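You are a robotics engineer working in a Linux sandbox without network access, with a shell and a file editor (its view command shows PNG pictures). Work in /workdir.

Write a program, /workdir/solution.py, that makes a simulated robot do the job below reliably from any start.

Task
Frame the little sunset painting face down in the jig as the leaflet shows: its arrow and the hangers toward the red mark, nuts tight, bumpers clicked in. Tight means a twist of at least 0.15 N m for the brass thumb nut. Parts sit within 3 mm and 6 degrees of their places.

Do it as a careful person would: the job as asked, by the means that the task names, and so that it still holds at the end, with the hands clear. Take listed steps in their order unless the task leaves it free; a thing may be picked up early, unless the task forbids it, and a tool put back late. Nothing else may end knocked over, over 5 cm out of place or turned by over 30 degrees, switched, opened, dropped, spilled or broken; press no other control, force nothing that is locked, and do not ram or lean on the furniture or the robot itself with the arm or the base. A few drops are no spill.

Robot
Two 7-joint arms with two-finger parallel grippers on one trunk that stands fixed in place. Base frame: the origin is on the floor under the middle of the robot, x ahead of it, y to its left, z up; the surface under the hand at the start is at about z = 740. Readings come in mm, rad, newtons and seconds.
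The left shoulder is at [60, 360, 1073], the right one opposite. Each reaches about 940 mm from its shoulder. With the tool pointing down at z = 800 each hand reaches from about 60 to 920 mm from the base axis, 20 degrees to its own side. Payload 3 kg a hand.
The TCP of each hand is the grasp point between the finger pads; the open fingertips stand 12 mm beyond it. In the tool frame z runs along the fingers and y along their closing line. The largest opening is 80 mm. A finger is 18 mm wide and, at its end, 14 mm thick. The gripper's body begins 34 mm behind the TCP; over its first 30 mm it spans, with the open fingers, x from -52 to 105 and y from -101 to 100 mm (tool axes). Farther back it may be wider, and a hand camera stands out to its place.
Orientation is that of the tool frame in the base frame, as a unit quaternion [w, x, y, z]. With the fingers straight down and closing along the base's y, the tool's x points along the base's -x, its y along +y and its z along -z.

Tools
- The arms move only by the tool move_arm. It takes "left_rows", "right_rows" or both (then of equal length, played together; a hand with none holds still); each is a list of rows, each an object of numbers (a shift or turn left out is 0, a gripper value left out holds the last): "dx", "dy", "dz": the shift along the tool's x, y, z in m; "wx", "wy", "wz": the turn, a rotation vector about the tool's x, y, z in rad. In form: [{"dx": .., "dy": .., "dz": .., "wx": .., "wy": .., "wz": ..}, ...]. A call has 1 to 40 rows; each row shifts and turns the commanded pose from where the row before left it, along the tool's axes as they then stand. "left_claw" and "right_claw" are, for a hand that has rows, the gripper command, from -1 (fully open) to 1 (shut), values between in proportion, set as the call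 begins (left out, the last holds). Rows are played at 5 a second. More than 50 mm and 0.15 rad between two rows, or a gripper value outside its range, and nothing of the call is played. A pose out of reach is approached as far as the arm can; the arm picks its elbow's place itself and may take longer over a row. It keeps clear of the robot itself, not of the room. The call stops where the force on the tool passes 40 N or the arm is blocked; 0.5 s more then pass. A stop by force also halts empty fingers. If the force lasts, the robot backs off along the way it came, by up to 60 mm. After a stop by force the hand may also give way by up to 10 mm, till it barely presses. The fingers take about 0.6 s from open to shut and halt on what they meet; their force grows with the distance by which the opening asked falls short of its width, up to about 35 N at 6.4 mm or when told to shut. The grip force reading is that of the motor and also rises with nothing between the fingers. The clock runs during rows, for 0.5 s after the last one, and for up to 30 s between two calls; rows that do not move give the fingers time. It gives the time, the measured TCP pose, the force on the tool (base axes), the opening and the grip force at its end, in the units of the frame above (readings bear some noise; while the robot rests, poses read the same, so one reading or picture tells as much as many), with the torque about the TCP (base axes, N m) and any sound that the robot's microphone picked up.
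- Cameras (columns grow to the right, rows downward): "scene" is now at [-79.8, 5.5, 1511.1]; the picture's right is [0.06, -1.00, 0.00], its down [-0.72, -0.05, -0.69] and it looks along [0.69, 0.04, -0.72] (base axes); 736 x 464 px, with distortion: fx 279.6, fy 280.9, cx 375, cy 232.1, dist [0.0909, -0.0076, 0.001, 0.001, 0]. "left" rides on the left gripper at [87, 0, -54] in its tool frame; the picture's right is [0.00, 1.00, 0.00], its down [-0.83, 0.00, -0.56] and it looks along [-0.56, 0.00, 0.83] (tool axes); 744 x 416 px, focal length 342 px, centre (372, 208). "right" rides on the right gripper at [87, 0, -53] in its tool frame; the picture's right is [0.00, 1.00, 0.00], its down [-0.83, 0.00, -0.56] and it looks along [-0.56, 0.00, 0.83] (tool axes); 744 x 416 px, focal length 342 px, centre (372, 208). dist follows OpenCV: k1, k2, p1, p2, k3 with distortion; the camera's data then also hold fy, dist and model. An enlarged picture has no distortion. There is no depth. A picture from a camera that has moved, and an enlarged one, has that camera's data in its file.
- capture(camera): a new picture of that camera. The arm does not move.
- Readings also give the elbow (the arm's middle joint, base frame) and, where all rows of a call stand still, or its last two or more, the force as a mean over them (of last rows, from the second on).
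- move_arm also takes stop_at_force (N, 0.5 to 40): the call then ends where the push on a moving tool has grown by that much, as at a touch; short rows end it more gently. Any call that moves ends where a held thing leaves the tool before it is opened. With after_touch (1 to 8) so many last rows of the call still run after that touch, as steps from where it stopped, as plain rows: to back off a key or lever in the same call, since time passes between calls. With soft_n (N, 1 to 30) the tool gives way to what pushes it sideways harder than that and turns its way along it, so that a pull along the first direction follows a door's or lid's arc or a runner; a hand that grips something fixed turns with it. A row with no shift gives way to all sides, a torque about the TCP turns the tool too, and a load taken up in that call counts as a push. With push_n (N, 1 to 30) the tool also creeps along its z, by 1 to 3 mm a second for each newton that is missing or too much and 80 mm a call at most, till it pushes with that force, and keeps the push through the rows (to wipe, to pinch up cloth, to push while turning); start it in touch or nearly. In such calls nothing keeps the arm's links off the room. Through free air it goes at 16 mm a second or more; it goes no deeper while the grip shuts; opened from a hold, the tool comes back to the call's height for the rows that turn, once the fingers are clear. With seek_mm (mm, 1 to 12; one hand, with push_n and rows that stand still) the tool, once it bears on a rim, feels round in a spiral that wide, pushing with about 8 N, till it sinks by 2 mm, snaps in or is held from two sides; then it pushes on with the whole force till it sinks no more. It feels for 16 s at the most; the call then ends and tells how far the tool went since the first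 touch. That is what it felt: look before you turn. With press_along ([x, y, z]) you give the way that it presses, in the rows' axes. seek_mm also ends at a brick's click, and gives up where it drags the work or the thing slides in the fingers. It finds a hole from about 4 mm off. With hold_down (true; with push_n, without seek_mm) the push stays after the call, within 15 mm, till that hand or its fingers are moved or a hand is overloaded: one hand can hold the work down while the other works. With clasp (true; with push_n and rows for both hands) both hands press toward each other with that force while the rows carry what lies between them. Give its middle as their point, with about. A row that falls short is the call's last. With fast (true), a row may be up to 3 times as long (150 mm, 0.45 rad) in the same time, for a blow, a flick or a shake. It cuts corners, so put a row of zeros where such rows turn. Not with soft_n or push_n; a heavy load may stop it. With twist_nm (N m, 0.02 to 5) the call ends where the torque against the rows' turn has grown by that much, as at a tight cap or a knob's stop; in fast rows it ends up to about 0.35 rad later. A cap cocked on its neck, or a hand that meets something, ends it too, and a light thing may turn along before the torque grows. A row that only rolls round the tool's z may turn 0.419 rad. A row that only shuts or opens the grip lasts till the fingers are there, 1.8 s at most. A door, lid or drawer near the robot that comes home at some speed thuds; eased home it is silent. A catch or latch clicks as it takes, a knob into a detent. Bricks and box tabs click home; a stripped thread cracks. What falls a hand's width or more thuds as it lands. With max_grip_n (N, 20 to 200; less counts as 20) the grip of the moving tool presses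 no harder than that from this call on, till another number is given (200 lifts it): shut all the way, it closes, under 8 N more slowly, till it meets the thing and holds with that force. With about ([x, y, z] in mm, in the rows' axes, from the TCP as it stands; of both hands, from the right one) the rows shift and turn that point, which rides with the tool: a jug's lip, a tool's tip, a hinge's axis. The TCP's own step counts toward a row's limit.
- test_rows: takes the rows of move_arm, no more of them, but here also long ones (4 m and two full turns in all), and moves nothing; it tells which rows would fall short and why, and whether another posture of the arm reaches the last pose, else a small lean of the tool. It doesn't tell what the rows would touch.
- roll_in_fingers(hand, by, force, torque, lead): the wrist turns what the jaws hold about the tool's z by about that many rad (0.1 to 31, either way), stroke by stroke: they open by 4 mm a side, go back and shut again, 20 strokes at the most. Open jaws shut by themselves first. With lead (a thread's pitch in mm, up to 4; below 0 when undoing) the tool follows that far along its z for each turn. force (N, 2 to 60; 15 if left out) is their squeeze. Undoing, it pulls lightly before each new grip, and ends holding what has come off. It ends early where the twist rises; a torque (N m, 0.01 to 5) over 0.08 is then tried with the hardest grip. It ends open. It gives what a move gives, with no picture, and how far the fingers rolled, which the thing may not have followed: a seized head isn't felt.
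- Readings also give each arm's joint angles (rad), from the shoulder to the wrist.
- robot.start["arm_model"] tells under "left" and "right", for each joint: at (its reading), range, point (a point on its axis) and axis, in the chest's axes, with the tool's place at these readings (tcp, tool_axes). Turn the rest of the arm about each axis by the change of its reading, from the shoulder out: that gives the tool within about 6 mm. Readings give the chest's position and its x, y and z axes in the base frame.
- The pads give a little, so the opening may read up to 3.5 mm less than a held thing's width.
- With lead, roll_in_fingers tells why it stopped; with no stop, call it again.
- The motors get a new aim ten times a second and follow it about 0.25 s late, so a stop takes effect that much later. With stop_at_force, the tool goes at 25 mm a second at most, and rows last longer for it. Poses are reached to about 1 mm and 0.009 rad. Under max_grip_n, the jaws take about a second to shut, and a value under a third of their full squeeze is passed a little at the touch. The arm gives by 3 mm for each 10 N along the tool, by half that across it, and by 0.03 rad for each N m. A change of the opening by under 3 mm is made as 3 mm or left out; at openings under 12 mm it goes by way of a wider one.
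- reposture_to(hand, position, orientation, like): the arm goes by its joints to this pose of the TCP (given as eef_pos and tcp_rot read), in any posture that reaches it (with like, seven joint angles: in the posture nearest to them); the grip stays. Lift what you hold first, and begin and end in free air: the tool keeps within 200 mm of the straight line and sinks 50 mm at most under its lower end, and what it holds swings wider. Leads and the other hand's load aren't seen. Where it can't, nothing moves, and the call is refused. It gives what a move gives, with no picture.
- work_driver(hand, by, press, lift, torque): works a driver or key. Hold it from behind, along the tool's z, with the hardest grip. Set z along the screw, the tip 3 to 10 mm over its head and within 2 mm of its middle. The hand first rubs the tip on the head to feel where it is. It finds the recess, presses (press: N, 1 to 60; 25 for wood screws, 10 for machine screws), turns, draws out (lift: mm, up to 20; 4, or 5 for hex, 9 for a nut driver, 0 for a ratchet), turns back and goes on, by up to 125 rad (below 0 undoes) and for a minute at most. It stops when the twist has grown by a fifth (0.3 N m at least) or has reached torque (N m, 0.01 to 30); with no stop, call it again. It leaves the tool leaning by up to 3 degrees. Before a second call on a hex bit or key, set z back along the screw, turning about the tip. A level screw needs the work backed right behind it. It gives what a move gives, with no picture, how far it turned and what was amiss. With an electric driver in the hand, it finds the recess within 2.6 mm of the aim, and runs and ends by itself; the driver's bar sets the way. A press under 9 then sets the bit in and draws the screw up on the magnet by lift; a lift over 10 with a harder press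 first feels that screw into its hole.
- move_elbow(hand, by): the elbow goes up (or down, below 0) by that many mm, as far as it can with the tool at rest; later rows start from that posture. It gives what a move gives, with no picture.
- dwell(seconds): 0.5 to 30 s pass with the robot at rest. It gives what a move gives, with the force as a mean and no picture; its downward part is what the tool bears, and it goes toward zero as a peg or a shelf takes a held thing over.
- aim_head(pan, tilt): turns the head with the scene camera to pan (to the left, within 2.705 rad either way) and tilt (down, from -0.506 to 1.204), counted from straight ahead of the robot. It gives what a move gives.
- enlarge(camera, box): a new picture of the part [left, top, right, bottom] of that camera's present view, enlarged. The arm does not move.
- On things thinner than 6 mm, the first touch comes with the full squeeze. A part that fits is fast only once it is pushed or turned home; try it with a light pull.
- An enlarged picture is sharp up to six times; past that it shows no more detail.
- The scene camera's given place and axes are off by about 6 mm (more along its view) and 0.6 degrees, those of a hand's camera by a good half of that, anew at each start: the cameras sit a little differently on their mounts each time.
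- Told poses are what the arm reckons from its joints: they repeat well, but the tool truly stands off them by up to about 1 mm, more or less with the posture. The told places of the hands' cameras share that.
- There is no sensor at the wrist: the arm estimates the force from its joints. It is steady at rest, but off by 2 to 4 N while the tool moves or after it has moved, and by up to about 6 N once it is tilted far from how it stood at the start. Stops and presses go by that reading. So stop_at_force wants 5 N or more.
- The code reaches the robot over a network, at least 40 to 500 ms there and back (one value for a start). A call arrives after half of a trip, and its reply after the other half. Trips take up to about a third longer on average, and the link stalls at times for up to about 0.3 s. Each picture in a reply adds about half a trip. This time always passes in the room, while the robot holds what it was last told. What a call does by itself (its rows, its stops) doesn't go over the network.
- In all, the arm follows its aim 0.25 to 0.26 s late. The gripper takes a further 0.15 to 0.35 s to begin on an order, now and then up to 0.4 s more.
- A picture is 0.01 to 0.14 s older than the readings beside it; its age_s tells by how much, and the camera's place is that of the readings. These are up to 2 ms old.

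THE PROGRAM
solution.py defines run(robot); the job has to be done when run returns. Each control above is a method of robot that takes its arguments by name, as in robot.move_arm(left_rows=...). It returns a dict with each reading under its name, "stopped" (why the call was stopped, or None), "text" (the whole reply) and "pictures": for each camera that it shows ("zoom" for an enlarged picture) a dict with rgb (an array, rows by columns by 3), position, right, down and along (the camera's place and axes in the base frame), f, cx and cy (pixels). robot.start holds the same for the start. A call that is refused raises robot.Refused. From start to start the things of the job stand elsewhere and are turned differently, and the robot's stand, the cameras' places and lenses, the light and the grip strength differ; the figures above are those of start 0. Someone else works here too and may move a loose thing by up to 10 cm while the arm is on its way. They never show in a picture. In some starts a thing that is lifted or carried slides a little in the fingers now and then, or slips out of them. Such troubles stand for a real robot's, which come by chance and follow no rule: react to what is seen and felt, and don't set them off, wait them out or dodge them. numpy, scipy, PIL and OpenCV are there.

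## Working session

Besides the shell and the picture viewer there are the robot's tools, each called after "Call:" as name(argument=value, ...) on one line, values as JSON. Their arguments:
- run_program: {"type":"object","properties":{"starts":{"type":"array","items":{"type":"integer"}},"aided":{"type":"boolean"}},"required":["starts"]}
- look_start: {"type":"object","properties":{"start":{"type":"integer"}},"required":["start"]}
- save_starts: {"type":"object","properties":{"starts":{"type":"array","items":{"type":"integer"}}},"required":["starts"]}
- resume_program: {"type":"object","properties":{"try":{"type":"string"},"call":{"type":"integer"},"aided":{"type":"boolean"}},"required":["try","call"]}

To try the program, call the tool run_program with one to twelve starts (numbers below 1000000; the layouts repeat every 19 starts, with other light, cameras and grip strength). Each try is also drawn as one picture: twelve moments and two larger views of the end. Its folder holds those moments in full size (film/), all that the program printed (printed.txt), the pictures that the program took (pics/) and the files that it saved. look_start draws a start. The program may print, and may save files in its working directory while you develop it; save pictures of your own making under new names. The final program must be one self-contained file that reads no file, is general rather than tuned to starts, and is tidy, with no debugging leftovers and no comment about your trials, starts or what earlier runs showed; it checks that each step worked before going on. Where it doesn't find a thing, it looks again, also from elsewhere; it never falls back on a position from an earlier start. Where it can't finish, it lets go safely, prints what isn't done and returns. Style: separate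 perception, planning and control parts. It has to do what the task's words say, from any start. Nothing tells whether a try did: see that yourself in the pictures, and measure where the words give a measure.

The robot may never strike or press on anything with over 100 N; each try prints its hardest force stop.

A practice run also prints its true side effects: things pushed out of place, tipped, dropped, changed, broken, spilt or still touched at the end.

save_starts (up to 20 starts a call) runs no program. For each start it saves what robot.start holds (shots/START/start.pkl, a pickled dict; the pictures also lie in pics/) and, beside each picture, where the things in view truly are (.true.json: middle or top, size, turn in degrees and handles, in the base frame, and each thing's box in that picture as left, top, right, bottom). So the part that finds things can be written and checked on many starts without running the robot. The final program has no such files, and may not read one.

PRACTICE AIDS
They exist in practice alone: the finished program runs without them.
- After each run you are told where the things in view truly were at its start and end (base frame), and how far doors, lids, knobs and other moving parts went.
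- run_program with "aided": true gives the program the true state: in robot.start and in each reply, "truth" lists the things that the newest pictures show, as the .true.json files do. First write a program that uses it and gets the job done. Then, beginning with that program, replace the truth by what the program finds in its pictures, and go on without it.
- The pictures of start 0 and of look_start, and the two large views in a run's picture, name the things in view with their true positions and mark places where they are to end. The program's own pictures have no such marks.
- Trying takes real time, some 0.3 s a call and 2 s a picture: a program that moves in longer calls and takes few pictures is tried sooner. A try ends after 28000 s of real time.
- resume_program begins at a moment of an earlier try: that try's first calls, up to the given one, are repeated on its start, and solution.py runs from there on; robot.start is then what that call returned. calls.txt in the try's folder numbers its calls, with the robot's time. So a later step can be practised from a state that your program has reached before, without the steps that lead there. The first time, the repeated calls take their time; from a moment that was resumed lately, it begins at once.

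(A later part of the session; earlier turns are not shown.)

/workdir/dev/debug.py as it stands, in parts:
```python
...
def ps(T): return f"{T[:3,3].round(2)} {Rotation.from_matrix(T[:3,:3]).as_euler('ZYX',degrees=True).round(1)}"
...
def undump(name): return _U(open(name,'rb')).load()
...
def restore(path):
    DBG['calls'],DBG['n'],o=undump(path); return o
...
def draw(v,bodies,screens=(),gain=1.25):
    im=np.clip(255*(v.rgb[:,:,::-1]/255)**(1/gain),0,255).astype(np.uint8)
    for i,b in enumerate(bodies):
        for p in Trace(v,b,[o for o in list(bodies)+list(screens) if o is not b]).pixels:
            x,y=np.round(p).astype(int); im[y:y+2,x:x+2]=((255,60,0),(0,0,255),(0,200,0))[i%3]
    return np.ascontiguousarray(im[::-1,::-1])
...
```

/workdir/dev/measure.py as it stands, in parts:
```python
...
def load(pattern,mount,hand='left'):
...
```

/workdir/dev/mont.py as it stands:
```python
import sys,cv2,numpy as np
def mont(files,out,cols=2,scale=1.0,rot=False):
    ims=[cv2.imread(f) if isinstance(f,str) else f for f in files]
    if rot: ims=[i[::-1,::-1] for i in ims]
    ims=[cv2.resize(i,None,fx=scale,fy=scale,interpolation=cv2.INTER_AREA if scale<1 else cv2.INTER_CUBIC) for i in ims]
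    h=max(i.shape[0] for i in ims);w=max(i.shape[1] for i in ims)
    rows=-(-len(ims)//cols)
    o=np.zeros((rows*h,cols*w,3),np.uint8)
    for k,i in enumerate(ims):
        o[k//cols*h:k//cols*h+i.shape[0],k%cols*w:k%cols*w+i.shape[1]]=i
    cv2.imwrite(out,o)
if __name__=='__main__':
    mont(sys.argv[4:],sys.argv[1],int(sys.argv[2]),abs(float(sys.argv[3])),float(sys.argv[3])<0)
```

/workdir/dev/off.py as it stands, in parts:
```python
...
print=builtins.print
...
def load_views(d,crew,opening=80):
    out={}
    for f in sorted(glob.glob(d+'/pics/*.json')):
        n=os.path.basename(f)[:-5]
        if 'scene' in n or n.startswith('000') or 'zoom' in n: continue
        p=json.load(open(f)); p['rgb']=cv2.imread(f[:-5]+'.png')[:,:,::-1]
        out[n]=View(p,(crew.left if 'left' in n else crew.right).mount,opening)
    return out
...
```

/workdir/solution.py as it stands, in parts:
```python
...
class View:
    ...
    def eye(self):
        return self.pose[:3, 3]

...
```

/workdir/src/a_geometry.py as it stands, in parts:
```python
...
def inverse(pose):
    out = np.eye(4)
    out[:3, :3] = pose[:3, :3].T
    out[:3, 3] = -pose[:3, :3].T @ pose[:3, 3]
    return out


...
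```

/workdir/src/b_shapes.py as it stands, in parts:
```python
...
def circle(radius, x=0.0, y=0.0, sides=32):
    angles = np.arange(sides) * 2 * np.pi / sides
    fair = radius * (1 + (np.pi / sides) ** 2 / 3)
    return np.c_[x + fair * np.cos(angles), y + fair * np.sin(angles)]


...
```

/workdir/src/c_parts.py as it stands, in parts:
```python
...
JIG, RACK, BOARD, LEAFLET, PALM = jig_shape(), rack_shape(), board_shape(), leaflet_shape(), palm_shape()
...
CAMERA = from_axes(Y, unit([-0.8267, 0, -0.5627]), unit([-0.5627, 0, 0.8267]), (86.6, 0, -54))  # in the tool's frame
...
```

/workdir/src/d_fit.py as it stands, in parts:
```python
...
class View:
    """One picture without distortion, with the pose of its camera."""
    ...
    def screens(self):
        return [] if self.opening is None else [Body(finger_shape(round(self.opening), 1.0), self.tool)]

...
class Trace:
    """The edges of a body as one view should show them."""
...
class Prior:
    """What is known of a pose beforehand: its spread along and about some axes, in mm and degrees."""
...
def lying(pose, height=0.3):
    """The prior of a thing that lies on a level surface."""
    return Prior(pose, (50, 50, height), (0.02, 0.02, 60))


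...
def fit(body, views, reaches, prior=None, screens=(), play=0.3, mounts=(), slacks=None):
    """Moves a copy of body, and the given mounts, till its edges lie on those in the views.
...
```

View /tmp/a.png

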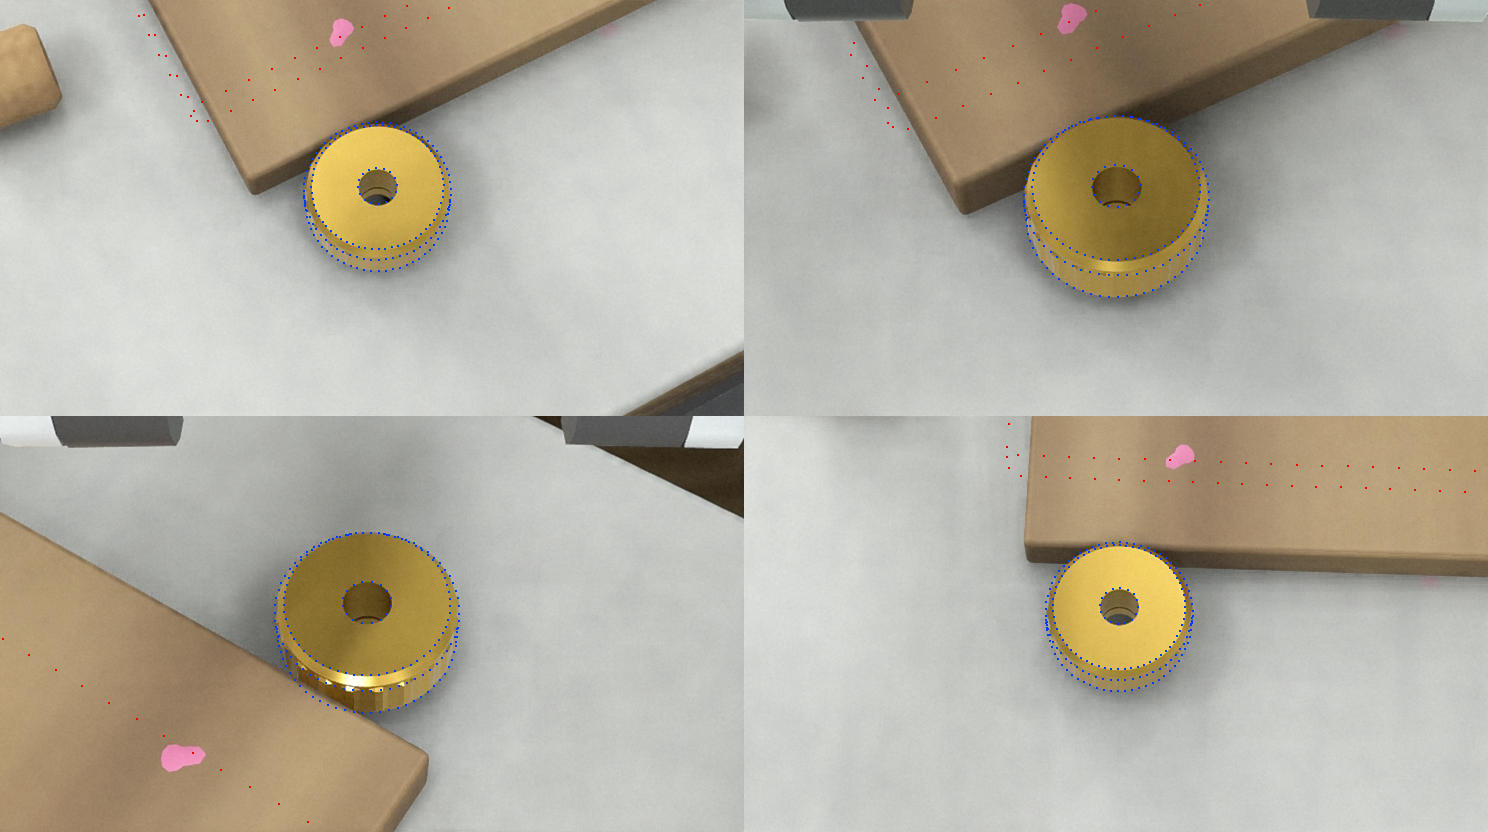

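```bash
cd /workdir && cat runs/051_start150/printed.txt | cut -c1-400; cat > /tmp/t1.py <<'E'
exec(open('/workdir/dev/off.py').read())
d='/workdir/runs/051_start150'
crew=restore(d+'/ck_survey.pkl'); w=crew.world
b=[f for f in w.fixtures if f.shape is BOARD][0]; print(ps(b.pose))
V=load_views(d,crew)
for n,v in V.items():
    if len(Trace(v,b).pixels)>100:
        m=fit(b,[v],(12,8,5,3,2,1.5,1),lying(b.pose,0.1) ,w.screens(b)); print(n,len(Trace(v,b).pixels),ps(m.body.pose),round(m.support,2))
E
python3 /tmp/t1.py; sed -n 1,314p src/d_fit.py
```

```text
Setback: something is in the way of the nut.
Setback: something is in the way of the nut.
Setback: something is in the way of the nut.
The painting is framed.
END calls=1038 t=1685.0 real=3247 setbacks=3
[ 502.02 -105.62  740.95] [-0. -0. -0.]
005_left 404 [ 501.59 -105.25  740.99] [-0.1 -0.  -0. ] 0.78
008_left 213 [ 502.18 -105.24  740.94] [ 0. -0. -0.] 0.72
020_left 199 [ 502.23 -105.62  740.95] [-0. -0. -0.] 0.96
025_left 358 [ 501.94 -106.02  740.93] [-0.1 -0.  -0. ] 0.8
028_left 355 [ 501.34 -104.5   740.99] [ 0.1 -0.  -0. ] 0.8
033_right 404 [ 502.34 -105.26  740.98] [ 0.1 -0.  -0. ] 0.8
037_right 362 [ 502.21 -105.96  740.96] [-0.1 -0.  -0. ] 0.85
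041_right 282 [ 502.03 -106.04  740.97] [ 0. -0. -0.] 0.92
044_right 322 [ 502.43 -105.79  740.97] [-0.1 -0.  -0. ] 0.96
053_right 121 [ 501.34 -105.46  740.95] [ 0.1 -0.  -0. ] 0.94
177_left 106 [ 501.5  -102.48  740.98] [-0.2 -0.  -0. ] 0.7
380_left 384 [ 501.67 -105.31  740.95] [-0.1 -0.  -0. ] 0.23
382_left 387 [ 501.9  -105.31  740.95] [-0. -0. -0.] 0.25
# =============================================================================
# Perception: pictures, and fitting shapes to the edges in them.
# =============================================================================

OVEREXPOSED = 250.0


class View:
    """One picture without distortion, with the pose of its camera."""

    def __init__(self, picture, mount, opening):
        self.rgb = picture["rgb"].astype(np.float32)
        self.image = cv2.GaussianBlur(self.rgb, (0, 0), 0.7)
        self.size = np.array(self.rgb.shape[1::-1])
        self.focal = picture["f"]
        self.centre = np.array([picture["cx"], picture["cy"]]) - 0.5
        left, _, right = np.linalg.svd(np.column_stack([picture["right"], picture["down"], picture["along"]]))
        self.told = from_axes(*(left @ right).T, picture["position"])
        self.mount = mount
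        self.opening = opening  # of the fingers, which hide a part of the picture

    @property
    def pose(self):
        return self.told @ self.mount.correction

    @property
    def tool(self):
        return self.told @ self.mount.tool

    @property
    def screens(self):
        return [] if self.opening is None else [Body(finger_shape(round(self.opening), 1.0), self.tool)]

    @property
    def eye(self):
        return self.pose[:3, 3]

    def project(self, points):
        local = carry(inverse(self.pose), points)
        return self.focal * local[..., :2] / np.maximum(local[..., 2:], 1.0) + self.centre

    def rays(self, pixels):
        flat = (np.asarray(pixels, float) - self.centre) / self.focal
        return np.concatenate([flat, np.ones_like(flat[..., :1])], axis=-1) @ self.pose[:3, :3].T

    def onto(self, pixels, height):
        """Where pixels meet a level plane."""
        rays = self.rays(pixels)
        return self.eye + rays * ((height - self.eye[2]) / np.minimum(rays[..., 2:], -1e-3))

    def scale(self, points):
        """Pixels per mm at points."""
        return self.focal / np.maximum((points - self.eye) @ self.pose[:3, 2], 1.0)

    def shows(self, points, margin=3, screens=()):
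        """Which points are in the picture and not behind something."""
        pixels = self.project(points)
        shown = np.all((pixels > margin) & (pixels < self.size - 1 - margin), axis=1)
        shown &= (points - self.eye) @ self.pose[:3, 2] > 20
        for body in (*self.screens, *screens):
            if shown.any():
                shown[shown] = ~body.hides(points[shown], self.eye)
        return shown

    def white(self):
        """The colour of the bright grey things in the picture. Its cast is taken from those not overexposed."""
        def brightest(pixels):
            return np.median(pixels[pixels.min(1) >= np.percentile(pixels.min(1), 80)], axis=0)

        pixels = self.image[::4, ::4].reshape(-1, 3)
        grey = pixels[pixels.min(1) > 0.72 * pixels.max(1)]
        sound = grey[grey.max(1) < OVEREXPOSED]
        if len(sound) < 50:
            return np.full(3, 220.0, np.float32)
        return brightest(sound) * np.max(brightest(grey) / brightest(sound))

    def balance(self, colours):
        """Colours as shares of white. An overexposed channel is taken to be as bright as the brightest."""
        tints = colours / self.white
        return np.where(colours < OVEREXPOSED, tints, tints.max(-1, keepdims=True))

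    @property
    def balanced(self):
        return self.balance(self.image)

    def tints(self, points):
        return self.balance(self.colours(self.project(points)))

    def colours(self, pixels):
        pixels = np.asarray(pixels, np.float32)
        if pixels.size == 0:
            return np.zeros(pixels.shape[:-1] + (3,), np.float32)
        grid = pixels.reshape(len(pixels), -1, 2)
        found = cv2.remap(self.image, grid, None, cv2.INTER_LINEAR, borderMode=cv2.BORDER_REPLICATE)
        return found.reshape(pixels.shape[:-1] + (3,))


class Mount:
    """Where a camera and the tool that carries it truly are, seen from the camera's told pose."""

    def __init__(self):
        self.correction = np.eye(4)
        self.tool = inverse(CAMERA)


class Trace:
    """The edges of a body as one view should show them."""

    def __init__(self, view, body, screens=()):
        self.view, self.body = view, body
        chosen, local, outline = body.shape.visible(carry(inverse(body.pose), view.eye))
        shown = view.shows(carry(body.pose, local), screens=screens)
        self.chosen, self.local, self.outline = chosen[shown], local[shown], outline[shown]
        self.points = carry(body.pose, self.local)
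        self.pixels = view.project(self.points)
        ahead = view.project(self.points + 0.1 * body.shape.tangents[self.chosen] @ body.pose[:3, :3].T)
        self.scale = view.scale(self.points)
        seen_length = np.linalg.norm(ahead - self.pixels, axis=1) / (0.1 * self.scale)
        self.along = unit(ahead - self.pixels)
        self.across = self.along[:, ::-1] * (-1, 1)
        self.weights = body.shape.weights[self.chosen] * np.minimum(1.0, seen_length)

    def search(self, reach_mm):
        """For each sample, the offset in pixels of the likeliest edge, and its contrast."""
        if not len(self.pixels):
            return np.zeros(0), np.zeros(0)
        reach = np.clip(reach_mm * self.scale, 1.5, 45)
        steps = np.arange(-math.ceil(reach.max()) - 2, math.ceil(reach.max()) + 3)
        lines = self.pixels[:, None] + steps[None, :, None] * self.across[:, None]
        width = np.clip(0.4 * self.body.shape.spacing * self.scale, 1.0, 5.0)[:, None] * self.along
        profile = sum(self.view.colours(lines + k * width[:, None]) for k in (-1, -0.5, 0, 0.5, 1)) / 5
        slope = np.linalg.norm(profile[:, 2:] - profile[:, :-2], axis=2)
        contrast = slope / (profile[:, 1:-1].mean(2) + 25)
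        before, here, after = slope[:, :-2], slope[:, 1:-1], slope[:, 2:]
        offsets = steps[2:-2] + 0.5 * (before - after) / np.minimum(before - 2 * here + after, -1e-6)
        peaks = (here >= before) & (here > after) & (np.abs(offsets) <= reach[:, None])
        merit = np.where(peaks, np.sqrt(contrast[:, 1:-1]), 0)
        merit *= np.exp(-0.5 * np.minimum((offsets / reach[:, None]) ** 2, 4) * 1.5)
        best = (np.arange(len(merit)), merit.argmax(1))
        found = merit[best] > 0
        return np.where(found, offsets[best], 0), np.where(found, contrast[:, 1:-1][best], 0)

    def pull(self):
        """How each sample's pixel moves across its edge when its point moves in the base frame."""
        pose = self.view.pose
        flat = (self.pixels - self.view.centre) / self.view.focal
        local = np.c_[self.across, -np.sum(self.across * flat, axis=1)] * self.scale[:, None]
        return local @ pose[:3, :3].T

    def body_slopes(self):
        pull = self.pull() @ self.body.pose[:3, :3]
        return np.c_[pull, np.cross(self.local, pull)]

    def camera_slopes(self):
        pose = self.view.pose
        pull = self.pull() @ pose[:3, :3]
        return -np.c_[pull, np.cross(carry(inverse(pose), self.points), pull)]

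    def trust(self, offsets, contrast, reach_mm):
        """The weight of each found edge in a fit, in 1 / pixels squared."""
        spread = np.maximum(0.45 * reach_mm * self.scale, 0.6)
        firm = np.clip((contrast - 0.02) / 0.12, 0, 1)
        return self.weights * firm / (1 + (offsets / spread) ** 2) / (0.5 + (0.15 * self.scale) ** 2)

    def agreement(self):
        """The length of the edges that show where they should, and of those that should show,
        each spread over the directions across them."""
        offsets, contrast = self.search(0.9)
        near = np.exp(-0.5 * (offsets / np.hypot(0.3 * self.scale, 0.5)) ** 2)
        lengths = self.weights * self.body.shape.spacing * np.where(self.outline, 1.0, 0.6)
        across = unit(self.pull()[:, :2])
        shown = lengths * near * np.clip((contrast - 0.025) / 0.06, 0, 1)
        return [(across.T * weights) @ across for weights in (shown, lengths)]


@dataclass
class Prior:
    """What is known of a pose beforehand: its spread along and about some axes, in mm and degrees."""
    pose: np.ndarray
    along: tuple = (30, 30, 30)
    about: tuple = (30, 30, 30)
    axes: np.ndarray = field(default_factory=lambda: np.eye(3))

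    def terms(self, body):
        """The normal equations that pull a step of the body toward the prior."""
        rotation, middle = body.pose[:3, :3], body.shape.middle
        error = np.r_[body.middle - carry(self.pose, middle),
                      Rotation.from_matrix(rotation @ self.pose[:3, :3].T).as_rotvec()]
        slopes = np.kron(np.eye(2), rotation)
        slopes[:3, 3:] = rotation @ np.cross(np.eye(3), middle).T
        whiten = np.kron(np.eye(2), self.axes.T) / np.r_[self.along, np.radians(self.about)][:, None]
        slopes = whiten @ slopes
        return slopes.T @ slopes, -slopes.T @ whiten @ error


def lying(pose, height=0.3):
    """The prior of a thing that lies on a level surface."""
    return Prior(pose, (50, 50, height), (0.02, 0.02, 60))


@dataclass
class Match:
    """A body fitted to views. support is the share of its edges that show, evidence their length in mm,
    balance how evenly they show in all directions, and supports the share in each view."""
    body: Body
    support: float
    evidence: float
    balance: float
    supports: np.ndarray

    @property
    def merit(self):
        return self.evidence * self.support ** 2

    @property
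    def credit(self):
        """The support, less what a bar owes to its long edges alone: they also show when it is off along them."""
        return self.support * (min(1.0, self.balance / 0.4) if self.body.shape in BARS else 1.0)


def fit(body, views, reaches, prior=None, screens=(), play=0.3, mounts=(), slacks=None):
    """Moves a copy of body, and the given mounts, till its edges lie on those in the views.
    Each view has a slack of about play mm, as the arm is not quite where it tells."""
    body, prior = Body(body.shape, body.pose), prior or Prior(body.pose)
    first = 6 + 6 * len(mounts)
    slacks = np.zeros((len(views), 3)) if slacks is None else np.array(slacks)

    def traces():
        return [Trace(view, Body(body.shape, shift(*slack) @ body.pose), screens) for view, slack in zip(views, slacks)]

    for reach in reaches:
        normal = np.diag(np.r_[np.zeros(6), np.tile([1 / 25] * 3 + [1e4] * 3, len(mounts)),
                               np.full(slacks.size, 1 / play ** 2)])
        right = -np.diag(normal) * np.concatenate(
            [np.zeros(6), *(step_of(mount.correction) for mount in mounts), slacks.ravel()])
        normal[:6, :6], right[:6] = prior.terms(body)
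        for k, trace in enumerate(traces()):
            offsets, contrast = trace.search(reach)
            slopes = np.zeros((len(offsets), len(right)))
            slopes[:, :6] = trace.body_slopes()
            slopes[:, first + 3 * k:first + 3 * k + 3] = trace.pull()
            if trace.view.mount in mounts:
                slopes[:, 6 + 6 * mounts.index(trace.view.mount):][:, :6] = trace.camera_slopes()
            weighted = slopes.T * trace.trust(offsets, contrast, reach)
            normal += weighted @ slopes
            right += weighted @ offsets
        step = np.linalg.solve(normal, right)
        body.pose = body.pose @ nudge(step[:6])
        for k, mount in enumerate(mounts):
            mount.correction = mount.correction @ nudge(step[6 + 6 * k:12 + 6 * k])
        slacks += step[first:].reshape(-1, 3)
    tallies = np.array([trace.agreement() for trace in traces()]) + 1e-6 * np.eye(2) * [[[[0]], [[1]]]]
    shown, expected = np.trace(tallies, axis1=2, axis2=3).T
    shares = np.linalg.eigvals(np.linalg.solve(*tallies.sum(0)[::-1])).real
    return Match(body, shown.sum() / expected.sum(), shown.sum(), shares.min() / max(shares.max(), 1e-6),
                 shown / expected)


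class EdgeField:
    """How strongly a square of a view shows an edge in each of eight directions."""

    def __init__(self, view, point, radius, density):
        scale = view.scale(point)
        self.zoom = min(1.0, density / scale)
        self.half = math.ceil(radius * scale * self.zoom) + 2
        self.centre = view.project(point)
        size = 2 * self.half + 1
        source = cv2.GaussianBlur(view.rgb, (0, 0), 0.7 / self.zoom) if self.zoom < 0.9 else view.image
        warp = np.c_[np.eye(2) * self.zoom, self.half - self.zoom * self.centre]
        patch = cv2.warpAffine(source, warp, (size, size), borderMode=cv2.BORDER_REPLICATE)
        dx, dy = (cv2.Sobel(patch, cv2.CV_32F, *order, scale=0.25) for order in ((1, 0), (0, 1)))
        xx, xy, yy = (np.sum(a * b, axis=2) for a, b in ((dx, dx), (dx, dy), (dy, dy)))
        slopes = np.array([np.sqrt(np.maximum(c * c * xx + 2 * c * s * xy + s * s * yy, 0))
                           for c, s in circle(1, sides=16)[:8].tolist()]) / (patch.mean(2) + 25)
        strength = np.clip((slopes - 1.5 * np.roll(slopes, 4, axis=0) - 0.01) / 0.12, 0, 1) ** 0.7
        self.strength = np.array([cv2.GaussianBlur(layer, (0, 0), 0.6) for layer in strength]).ravel()
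        self.size = size

    def scores(self, trace, shifts):
        """The mean strength under a trace for each shift of it, in pixels of this field."""
        keep = slice(None, None, 1 + len(trace.pixels) // 160)
        x, y = np.round((trace.pixels[keep] - self.centre) * self.zoom + self.half).astype(int).T
        layer = np.round(np.arctan2(*trace.across[keep].T[::-1]) * 8 / np.pi).astype(int) % 8
        places = ((layer * self.size + y) * self.size + x)[:, None] + shifts @ (1, self.size)
        weights = trace.weights[keep] * np.where(trace.outline[keep], 1.0, 0.6)
        return weights @ self.strength.take(places, mode="clip") / (weights.sum() + 3)


def slid(view, bodies, reach, screens=(), density=2.0):
    """Slides each body level, by up to reach mm, to where its edges show best. Returns pairs of score and body."""
    point = np.mean([body.middle for body in bodies], axis=0)
    radius = max(1.15 * body.shape.radius + np.linalg.norm(body.middle - point) for body in bodies)
    edges = EdgeField(view, point, radius + reach, density)
    span = math.ceil(reach * view.scale(point) * edges.zoom)
    shifts = np.argwhere(np.hypot(*np.mgrid[-span:span + 1, -span:span + 1]) <= span) - span
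    found = []
    for body in bodies:
        trace = Trace(view, body, screens)
        scores = edges.scores(trace, shifts)
        middle = body.middle
        offset = view.onto(view.project(middle) + shifts[scores.argmax()] / edges.zoom, middle[2]) - middle
        found.append((scores.max(), Body(body.shape, shift(*offset) @ body.pose)))
    return found


def best_first(pairs):
    return sorted(pairs, key=lambda pair: -pair[0])


def hunt(view, bodies, reach, screens=(), density=2.0):
    return best_first(slid(view, bodies, reach, screens, density))
```

```bash
cd /workdir && cat > /tmp/t1.py <<'E'
exec(open('/workdir/dev/off.py').read())
import sys
def track(d,verbose=True):
    crew=restore(d+'/ck_survey.pkl'); w=crew.world
    bs=[f for f in w.fixtures if f.shape is BOARD]
    if not bs: return print(d,'no board')
    b=bs[0]; out=[]
    calls=open(d+'/calls.txt').read().split('\n')
    for f in sorted(glob.glob(d+'/pics/*.json')):
        n=os.path.basename(f)[:-5]
        if 'scene' in n or n.startswith('000'): continue
        p=json.load(open(f)); 
        if int(n.split('_')[0])<47: continue
        class _M: correction=np.eye(4); tool=inverse(CAMERA)
        p['rgb']=np.zeros((416,744,3),np.uint8); v=View(p,_M,80)
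        if len(Trace(v,b).pixels)<25: continue
        p['rgb']=cv2.imread(f[:-5]+'.png')[:,:,::-1]; v=View(p,_M,80)
        m0=fit(b,[v],(3,2,1.5,1),Prior(b.pose,(2,2,1),(0.02,0.02,1)),[])
        out.append(f"{n[:5]}:{m0.support:.1f}")
    print(d[-12:],' '.join(out))
track('/workdir/runs/051_start150')
E
python3 /tmp/t1.py; grep -n "^\[\|CHECK\|STOP\|HEARD" runs/051_start150/log.txt | cut -c1-120 | head -50
```

```text
051_start150 053_r:0.9 069_z:0.2 1011_:0.8 1038_:0.1 1056_:0.5 1058_:0.5 1062_:0.2 1080_:0.8 152_l:0.4 167_l:0.7 177_l:0.7 208_z:0.9 210_z:0.8 246_z:0.9 248_z:0.9 252_z:0.3 293_z:0.2 306_z:0.6 316_z:0.1 357_z:0.8 361_z:0.5 380_l:0.2 382_l:0.2 391_z:0.5 409_z:0.4 414_z:0.9 416_z:0.8 420_z:0.7 480_z:0.8 482_z:0.9 486_z:0.2 521_z:0.0 533_z:0.9 535_z:0.3 539_z:0.4 602_z:0.9 604_z:0.4 608_z:0.5 721_z:0.3 799_z:0.3 801_z:0.3 807_z:0.5 811_z:0.6 815_z:0.3 817_z:0.6 821_z:0.2 897_z:0.1 899_z:0.4 905_z:0.6 909_z:0.4 921_z:0.6 925_z:0.2 928_z:0.1 930_z:0.1
2:CHECKPOINT survey call 47 t=68.9 real=1126
3:[47 d0] clip [628. 150. 755.] left lean 0 w14 -> (array([749.,  92., 744.]), 0)
9:[63 d4] hanger bar [571. 539. 760.] left lean 0 w26 -> ('bar', 0)
18:[102 d11] drilled bar [576. 406. 760.] left lean 0 w26 -> ('bar', 2)
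25:[126 d16] short bar [600. 474. 760.] left lean 0 w26 -> ('bar', 3)
32:[149 d21] short bar [527. 690. 760.] left lean 0 w26 -> ('bar', 1)
39:CHECKPOINT bars call 173 t=314.6 real=1401
40:[173 d26] peg [ 484. -224.  756.] left lean 0 w10 -> ('peg', 0)
58:[208 d36] peg [424.  37. 747.] left lean 0 w22 -> ('peg', 3)
76:[243 d46] peg [725. 189. 747.] left lean 0 w10 -> ('peg', 2)
94:[278 d56] peg [415. 231. 747.] left lean 0 w10 -> ('peg', 1)
112:CHECKPOINT pegs call 312 t=505.6 real=1576
134:CHECKPOINT painting call 366 t=603.3 real=1673
135:[366 d83] clip [ 511. -268.  743.] right lean 7 w14 -> ('clip', 3)
147:[397 d90] clip [752.  89. 743.] left lean 7 w14 -> ('clip', 1)
159:[430 d97] clip [581.  39. 746.] left lean 0 w42 -> (array([489., -46., 754.]), 0)
165:[447 d101] clip [484. -46. 754.] left lean 46 w42 -> (array([485., -51., 759.]), 12)
171:[464 d105] clip [486. -47. 755.] left lean 46 w42 -> (array([485., -51., 756.]), 14)
177:[481 d109] clip [485. -48. 752.] left lean 7 w14 -> ('clip', 0)
189:[512 d116] clip [437.  95. 746.] right lean 46 w42 -> (array([485., -42., 759.]), 12)
195:[530 d120] clip [487. -47. 756.] left lean 46 w42 -> (array([485., -42., 756.]), 14)
201:[548 d124] clip [486. -47. 752.] left lean 7 w14 -> ('clip', 2)
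213:CHECKPOINT clips call 578 t=916.3 real=1973
214:[578 d131] nut [ 579. -267.  746.] right lean 0 w22 -> ('nut', 3)
234:STOP[652] roll_in_fingers the twist at the wrist rose to the torque asked for
242:[658 d148] nut [ 632. -261.  746.] right lean 0 w22 -> ('nut', 2)
250:STOP[681] move_arm stopped in row 3 (right hand): it sank and bears again, or is held from two sides; the commanded 
264:STOP[733] roll_in_fingers the twist at the wrist rose to the torque asked for
272:[739 d165] nut [ 445. -257.  746.] right lean 12 w22 -> ('nut', 0)
275:[746 d167] ! [ 446. -256.  746.]
277:CHECKPOINT sb1 call 746 t=1206.5 real=2565
279:[755 d169] nut [ 392. -135.  746.] left lean 0 w22 -> ('nut', 1)
299:STOP[828] roll_in_fingers the twist at the wrist rose to the torque asked for
307:[834 d186] nut [ 446. -256.  746.] right lean 12 w22 -> ('nut', 0)
310:[842 d188] ! [ 446. -256.  746.]
312:CHECKPOINT sb2 call 842 t=1364.8 real=2833
314:[851 d190] nut [ 446. -256.  746.] right lean 12 w22 -> ('nut', 0)
317:[857 d192] ! [ 446. -256.  746.]
319:CHECKPOINT sb3 call 857 t=1391.7 real=2848
321:[866 d194] nut [ 446. -256.  746.] right lean 12 w22 -> ('nut', 0)
341:STOP[940] roll_in_fingers the twist at the wrist rose to the torque asked for
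349:CHECKPOINT nuts call 946 t=1556.3 real=3108
350:[946 d211] bumper [ 402. -212.  747.] left lean 46 w14 -> (array([485., -46., 759.]), 12)
356:[963 d215] bumper [487. -47. 757.] left lean 0 w14 -> ('bumper', 0)
365:HEARD[987] snap
372:[991 d224] bumper [397. -63. 747.] left lean 46 w14 -> (array([485., -46., 759.]), 12)
378:[1008 d228] bumper [487. -48. 757.] left lean 0 w14 -> ('bumper', 1)
388:HEARD[1032] snap
```

View /workdir/runs/051_start150/film.png

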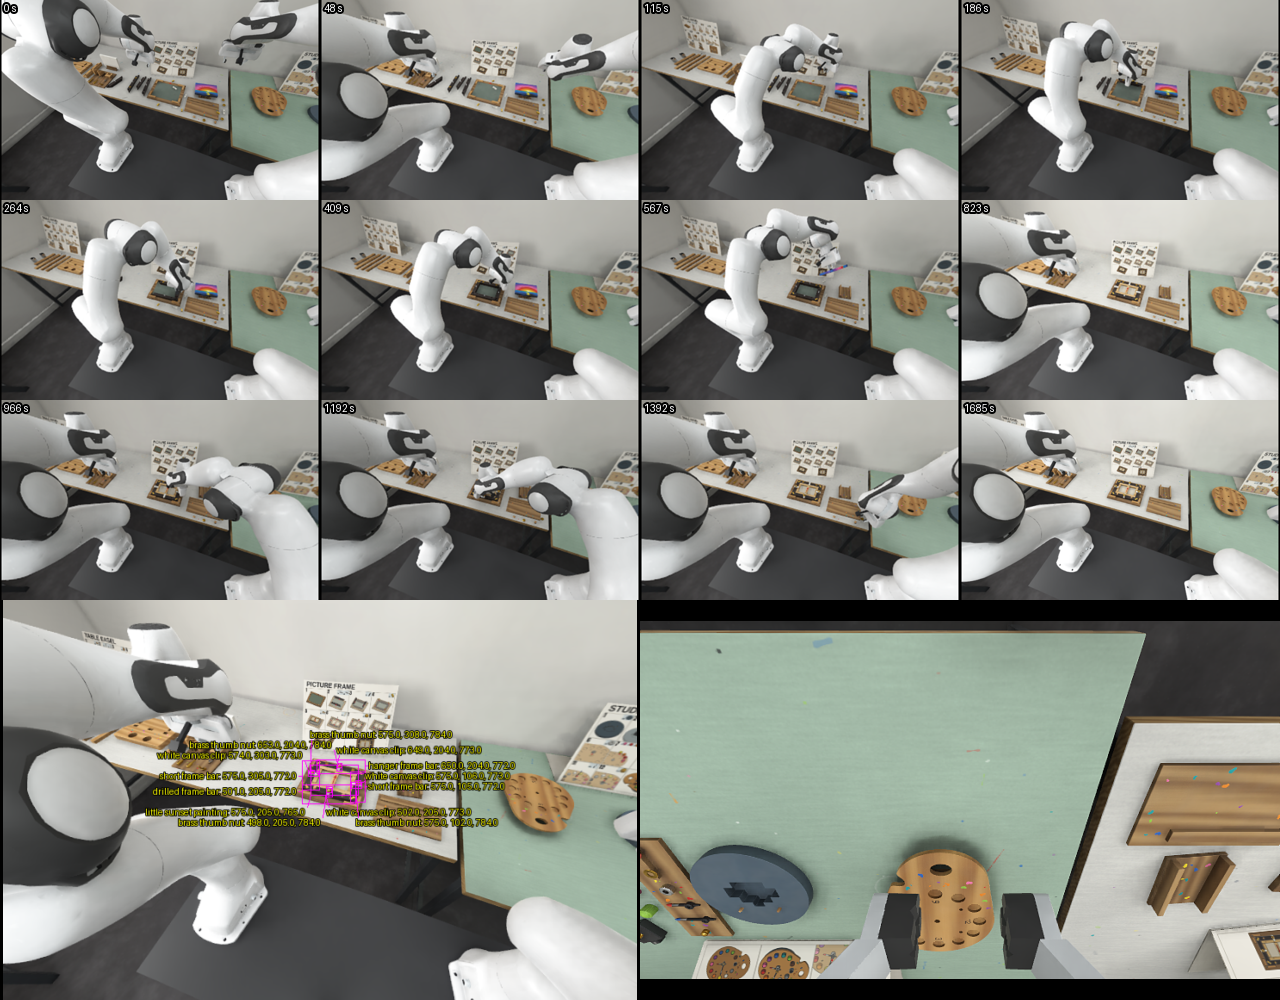

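```bash
cd /workdir && cat > /tmp/t1.py <<'E'
exec(open('/workdir/dev/off.py').read())
d='/workdir/runs/051_start150'
crew=restore(d+'/ck_survey.pkl'); w=crew.world
b=[f for f in w.fixtures if f.shape is BOARD][0]
ims=[]
for f in sorted(glob.glob(d+'/d*.pkl')):
    v,_=undump(f)
    if len(Trace(v,b).pixels)<20: continue
    n=os.path.basename(f)
    if int(n[1:4])>135: break
    im=cv2.resize(draw(v,[b]),(496,277),interpolation=cv2.INTER_AREA); 
    for p in Trace(v,b).pixels: cv2.circle(im,tuple((np.array([496,277])-p*496/v.size[0]).astype(int)),1,(0,0,255),-1)
    cv2.putText(im,n[:24],(4,16),0,0.55,(0,255,255),2); ims.append(im)
print(len(ims))
ims=ims[:20]
while len(ims)%4: ims.append(ims[0]*0)
cv2.imwrite('/tmp/a.png',np.vstack([np.hstack(ims[i:i+4]) for i in range(0,len(ims),4)]))
E
python3 /tmp/t1.py
```

```text
42
```

View /tmp/a.png

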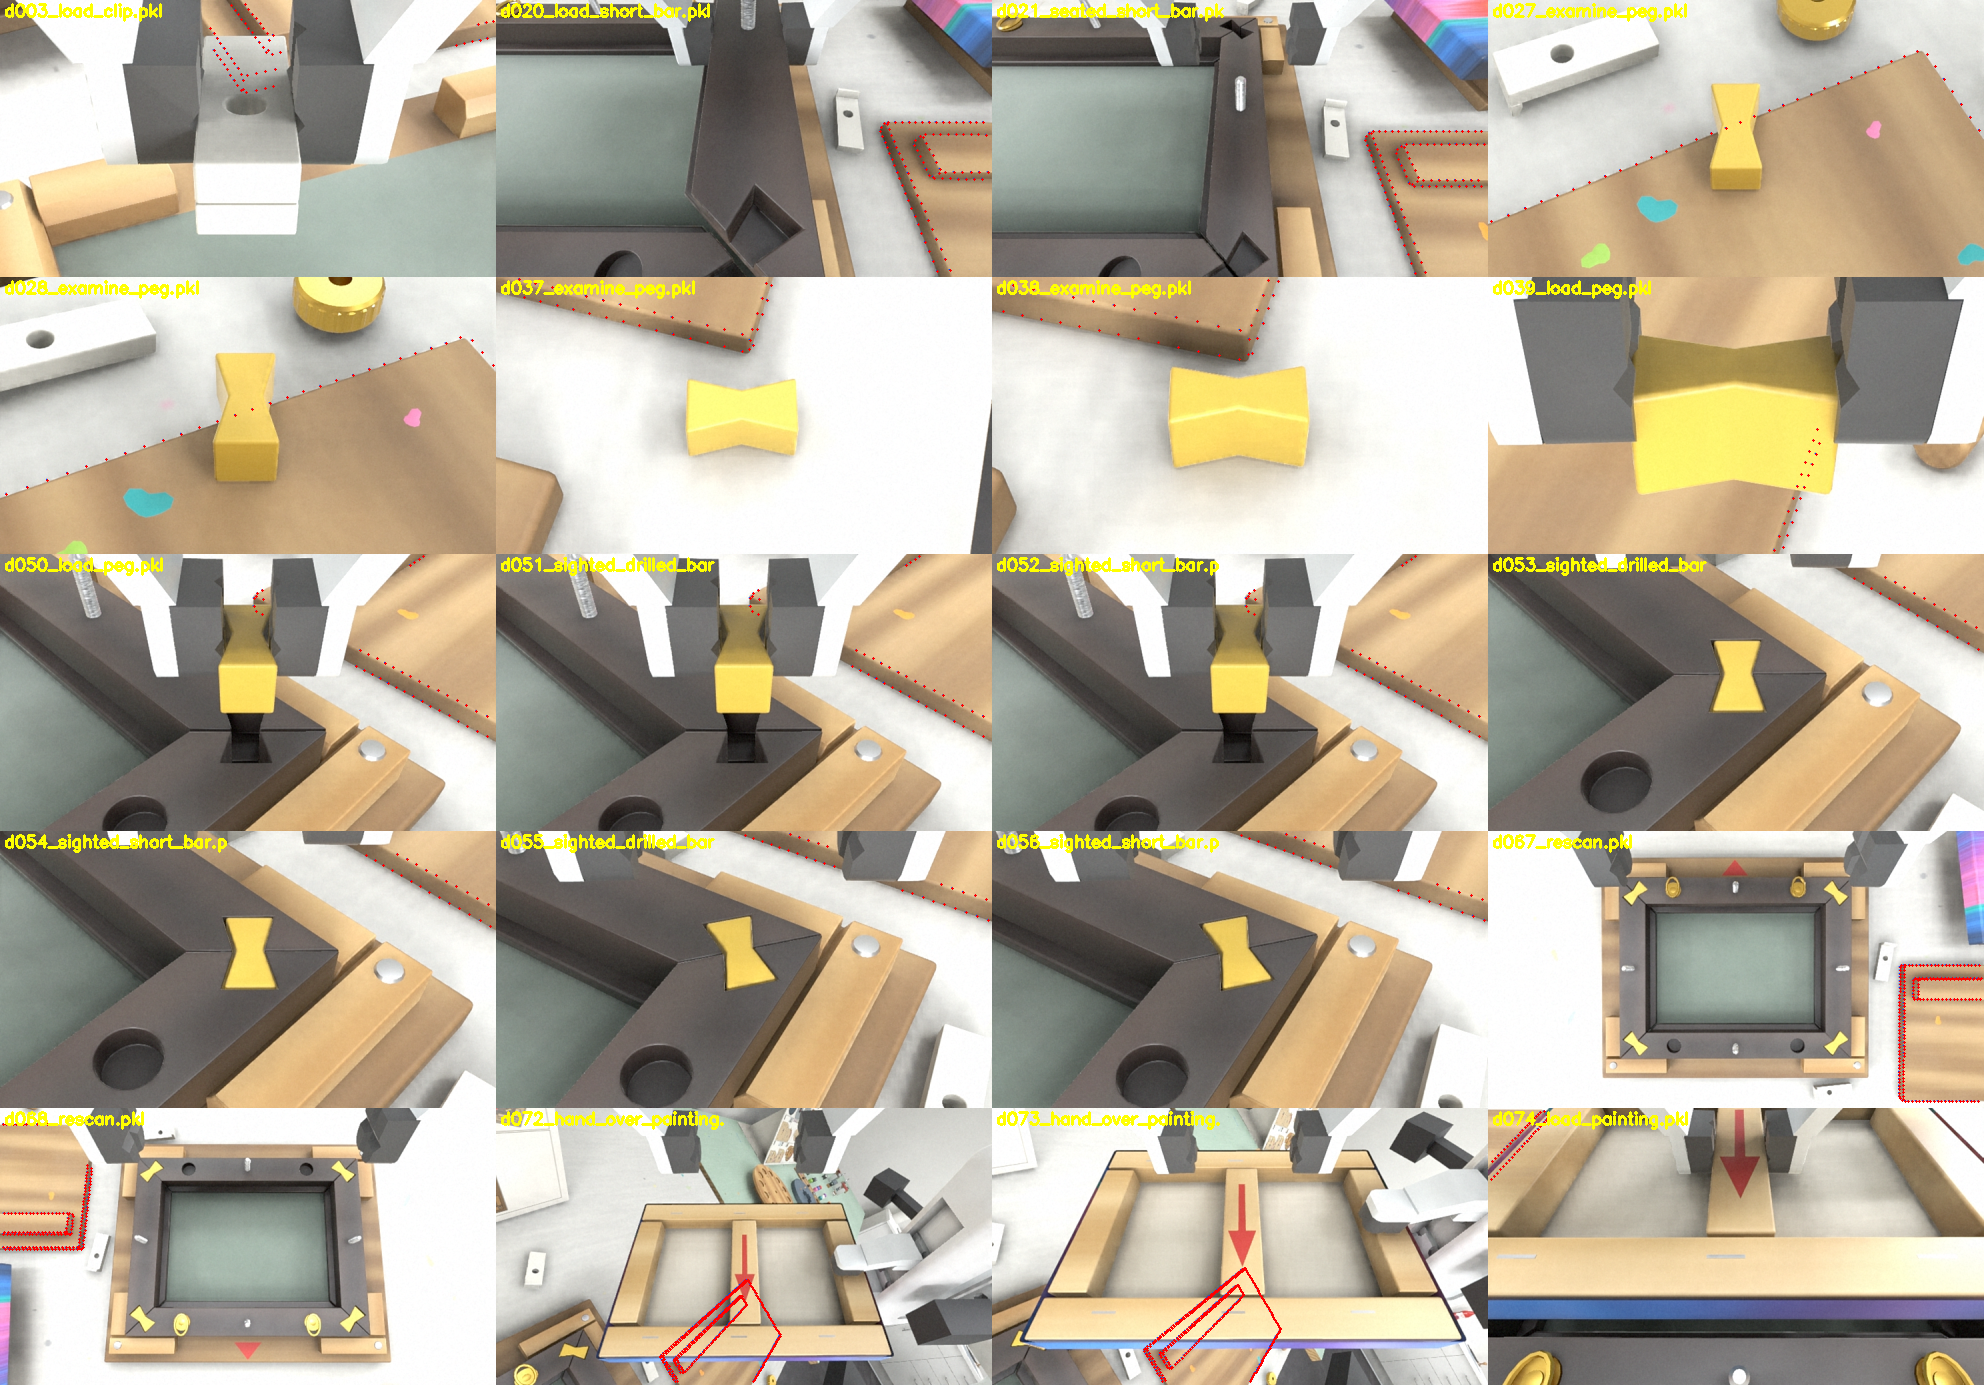

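```bash
cd /workdir && sed -i 's/ims=ims\[:20\]/ims=ims[22:]/; s/496,277/400,224/g; s/496\//400\//' /tmp/t1.py && python3 /tmp/t1.py
```

```text
42
```

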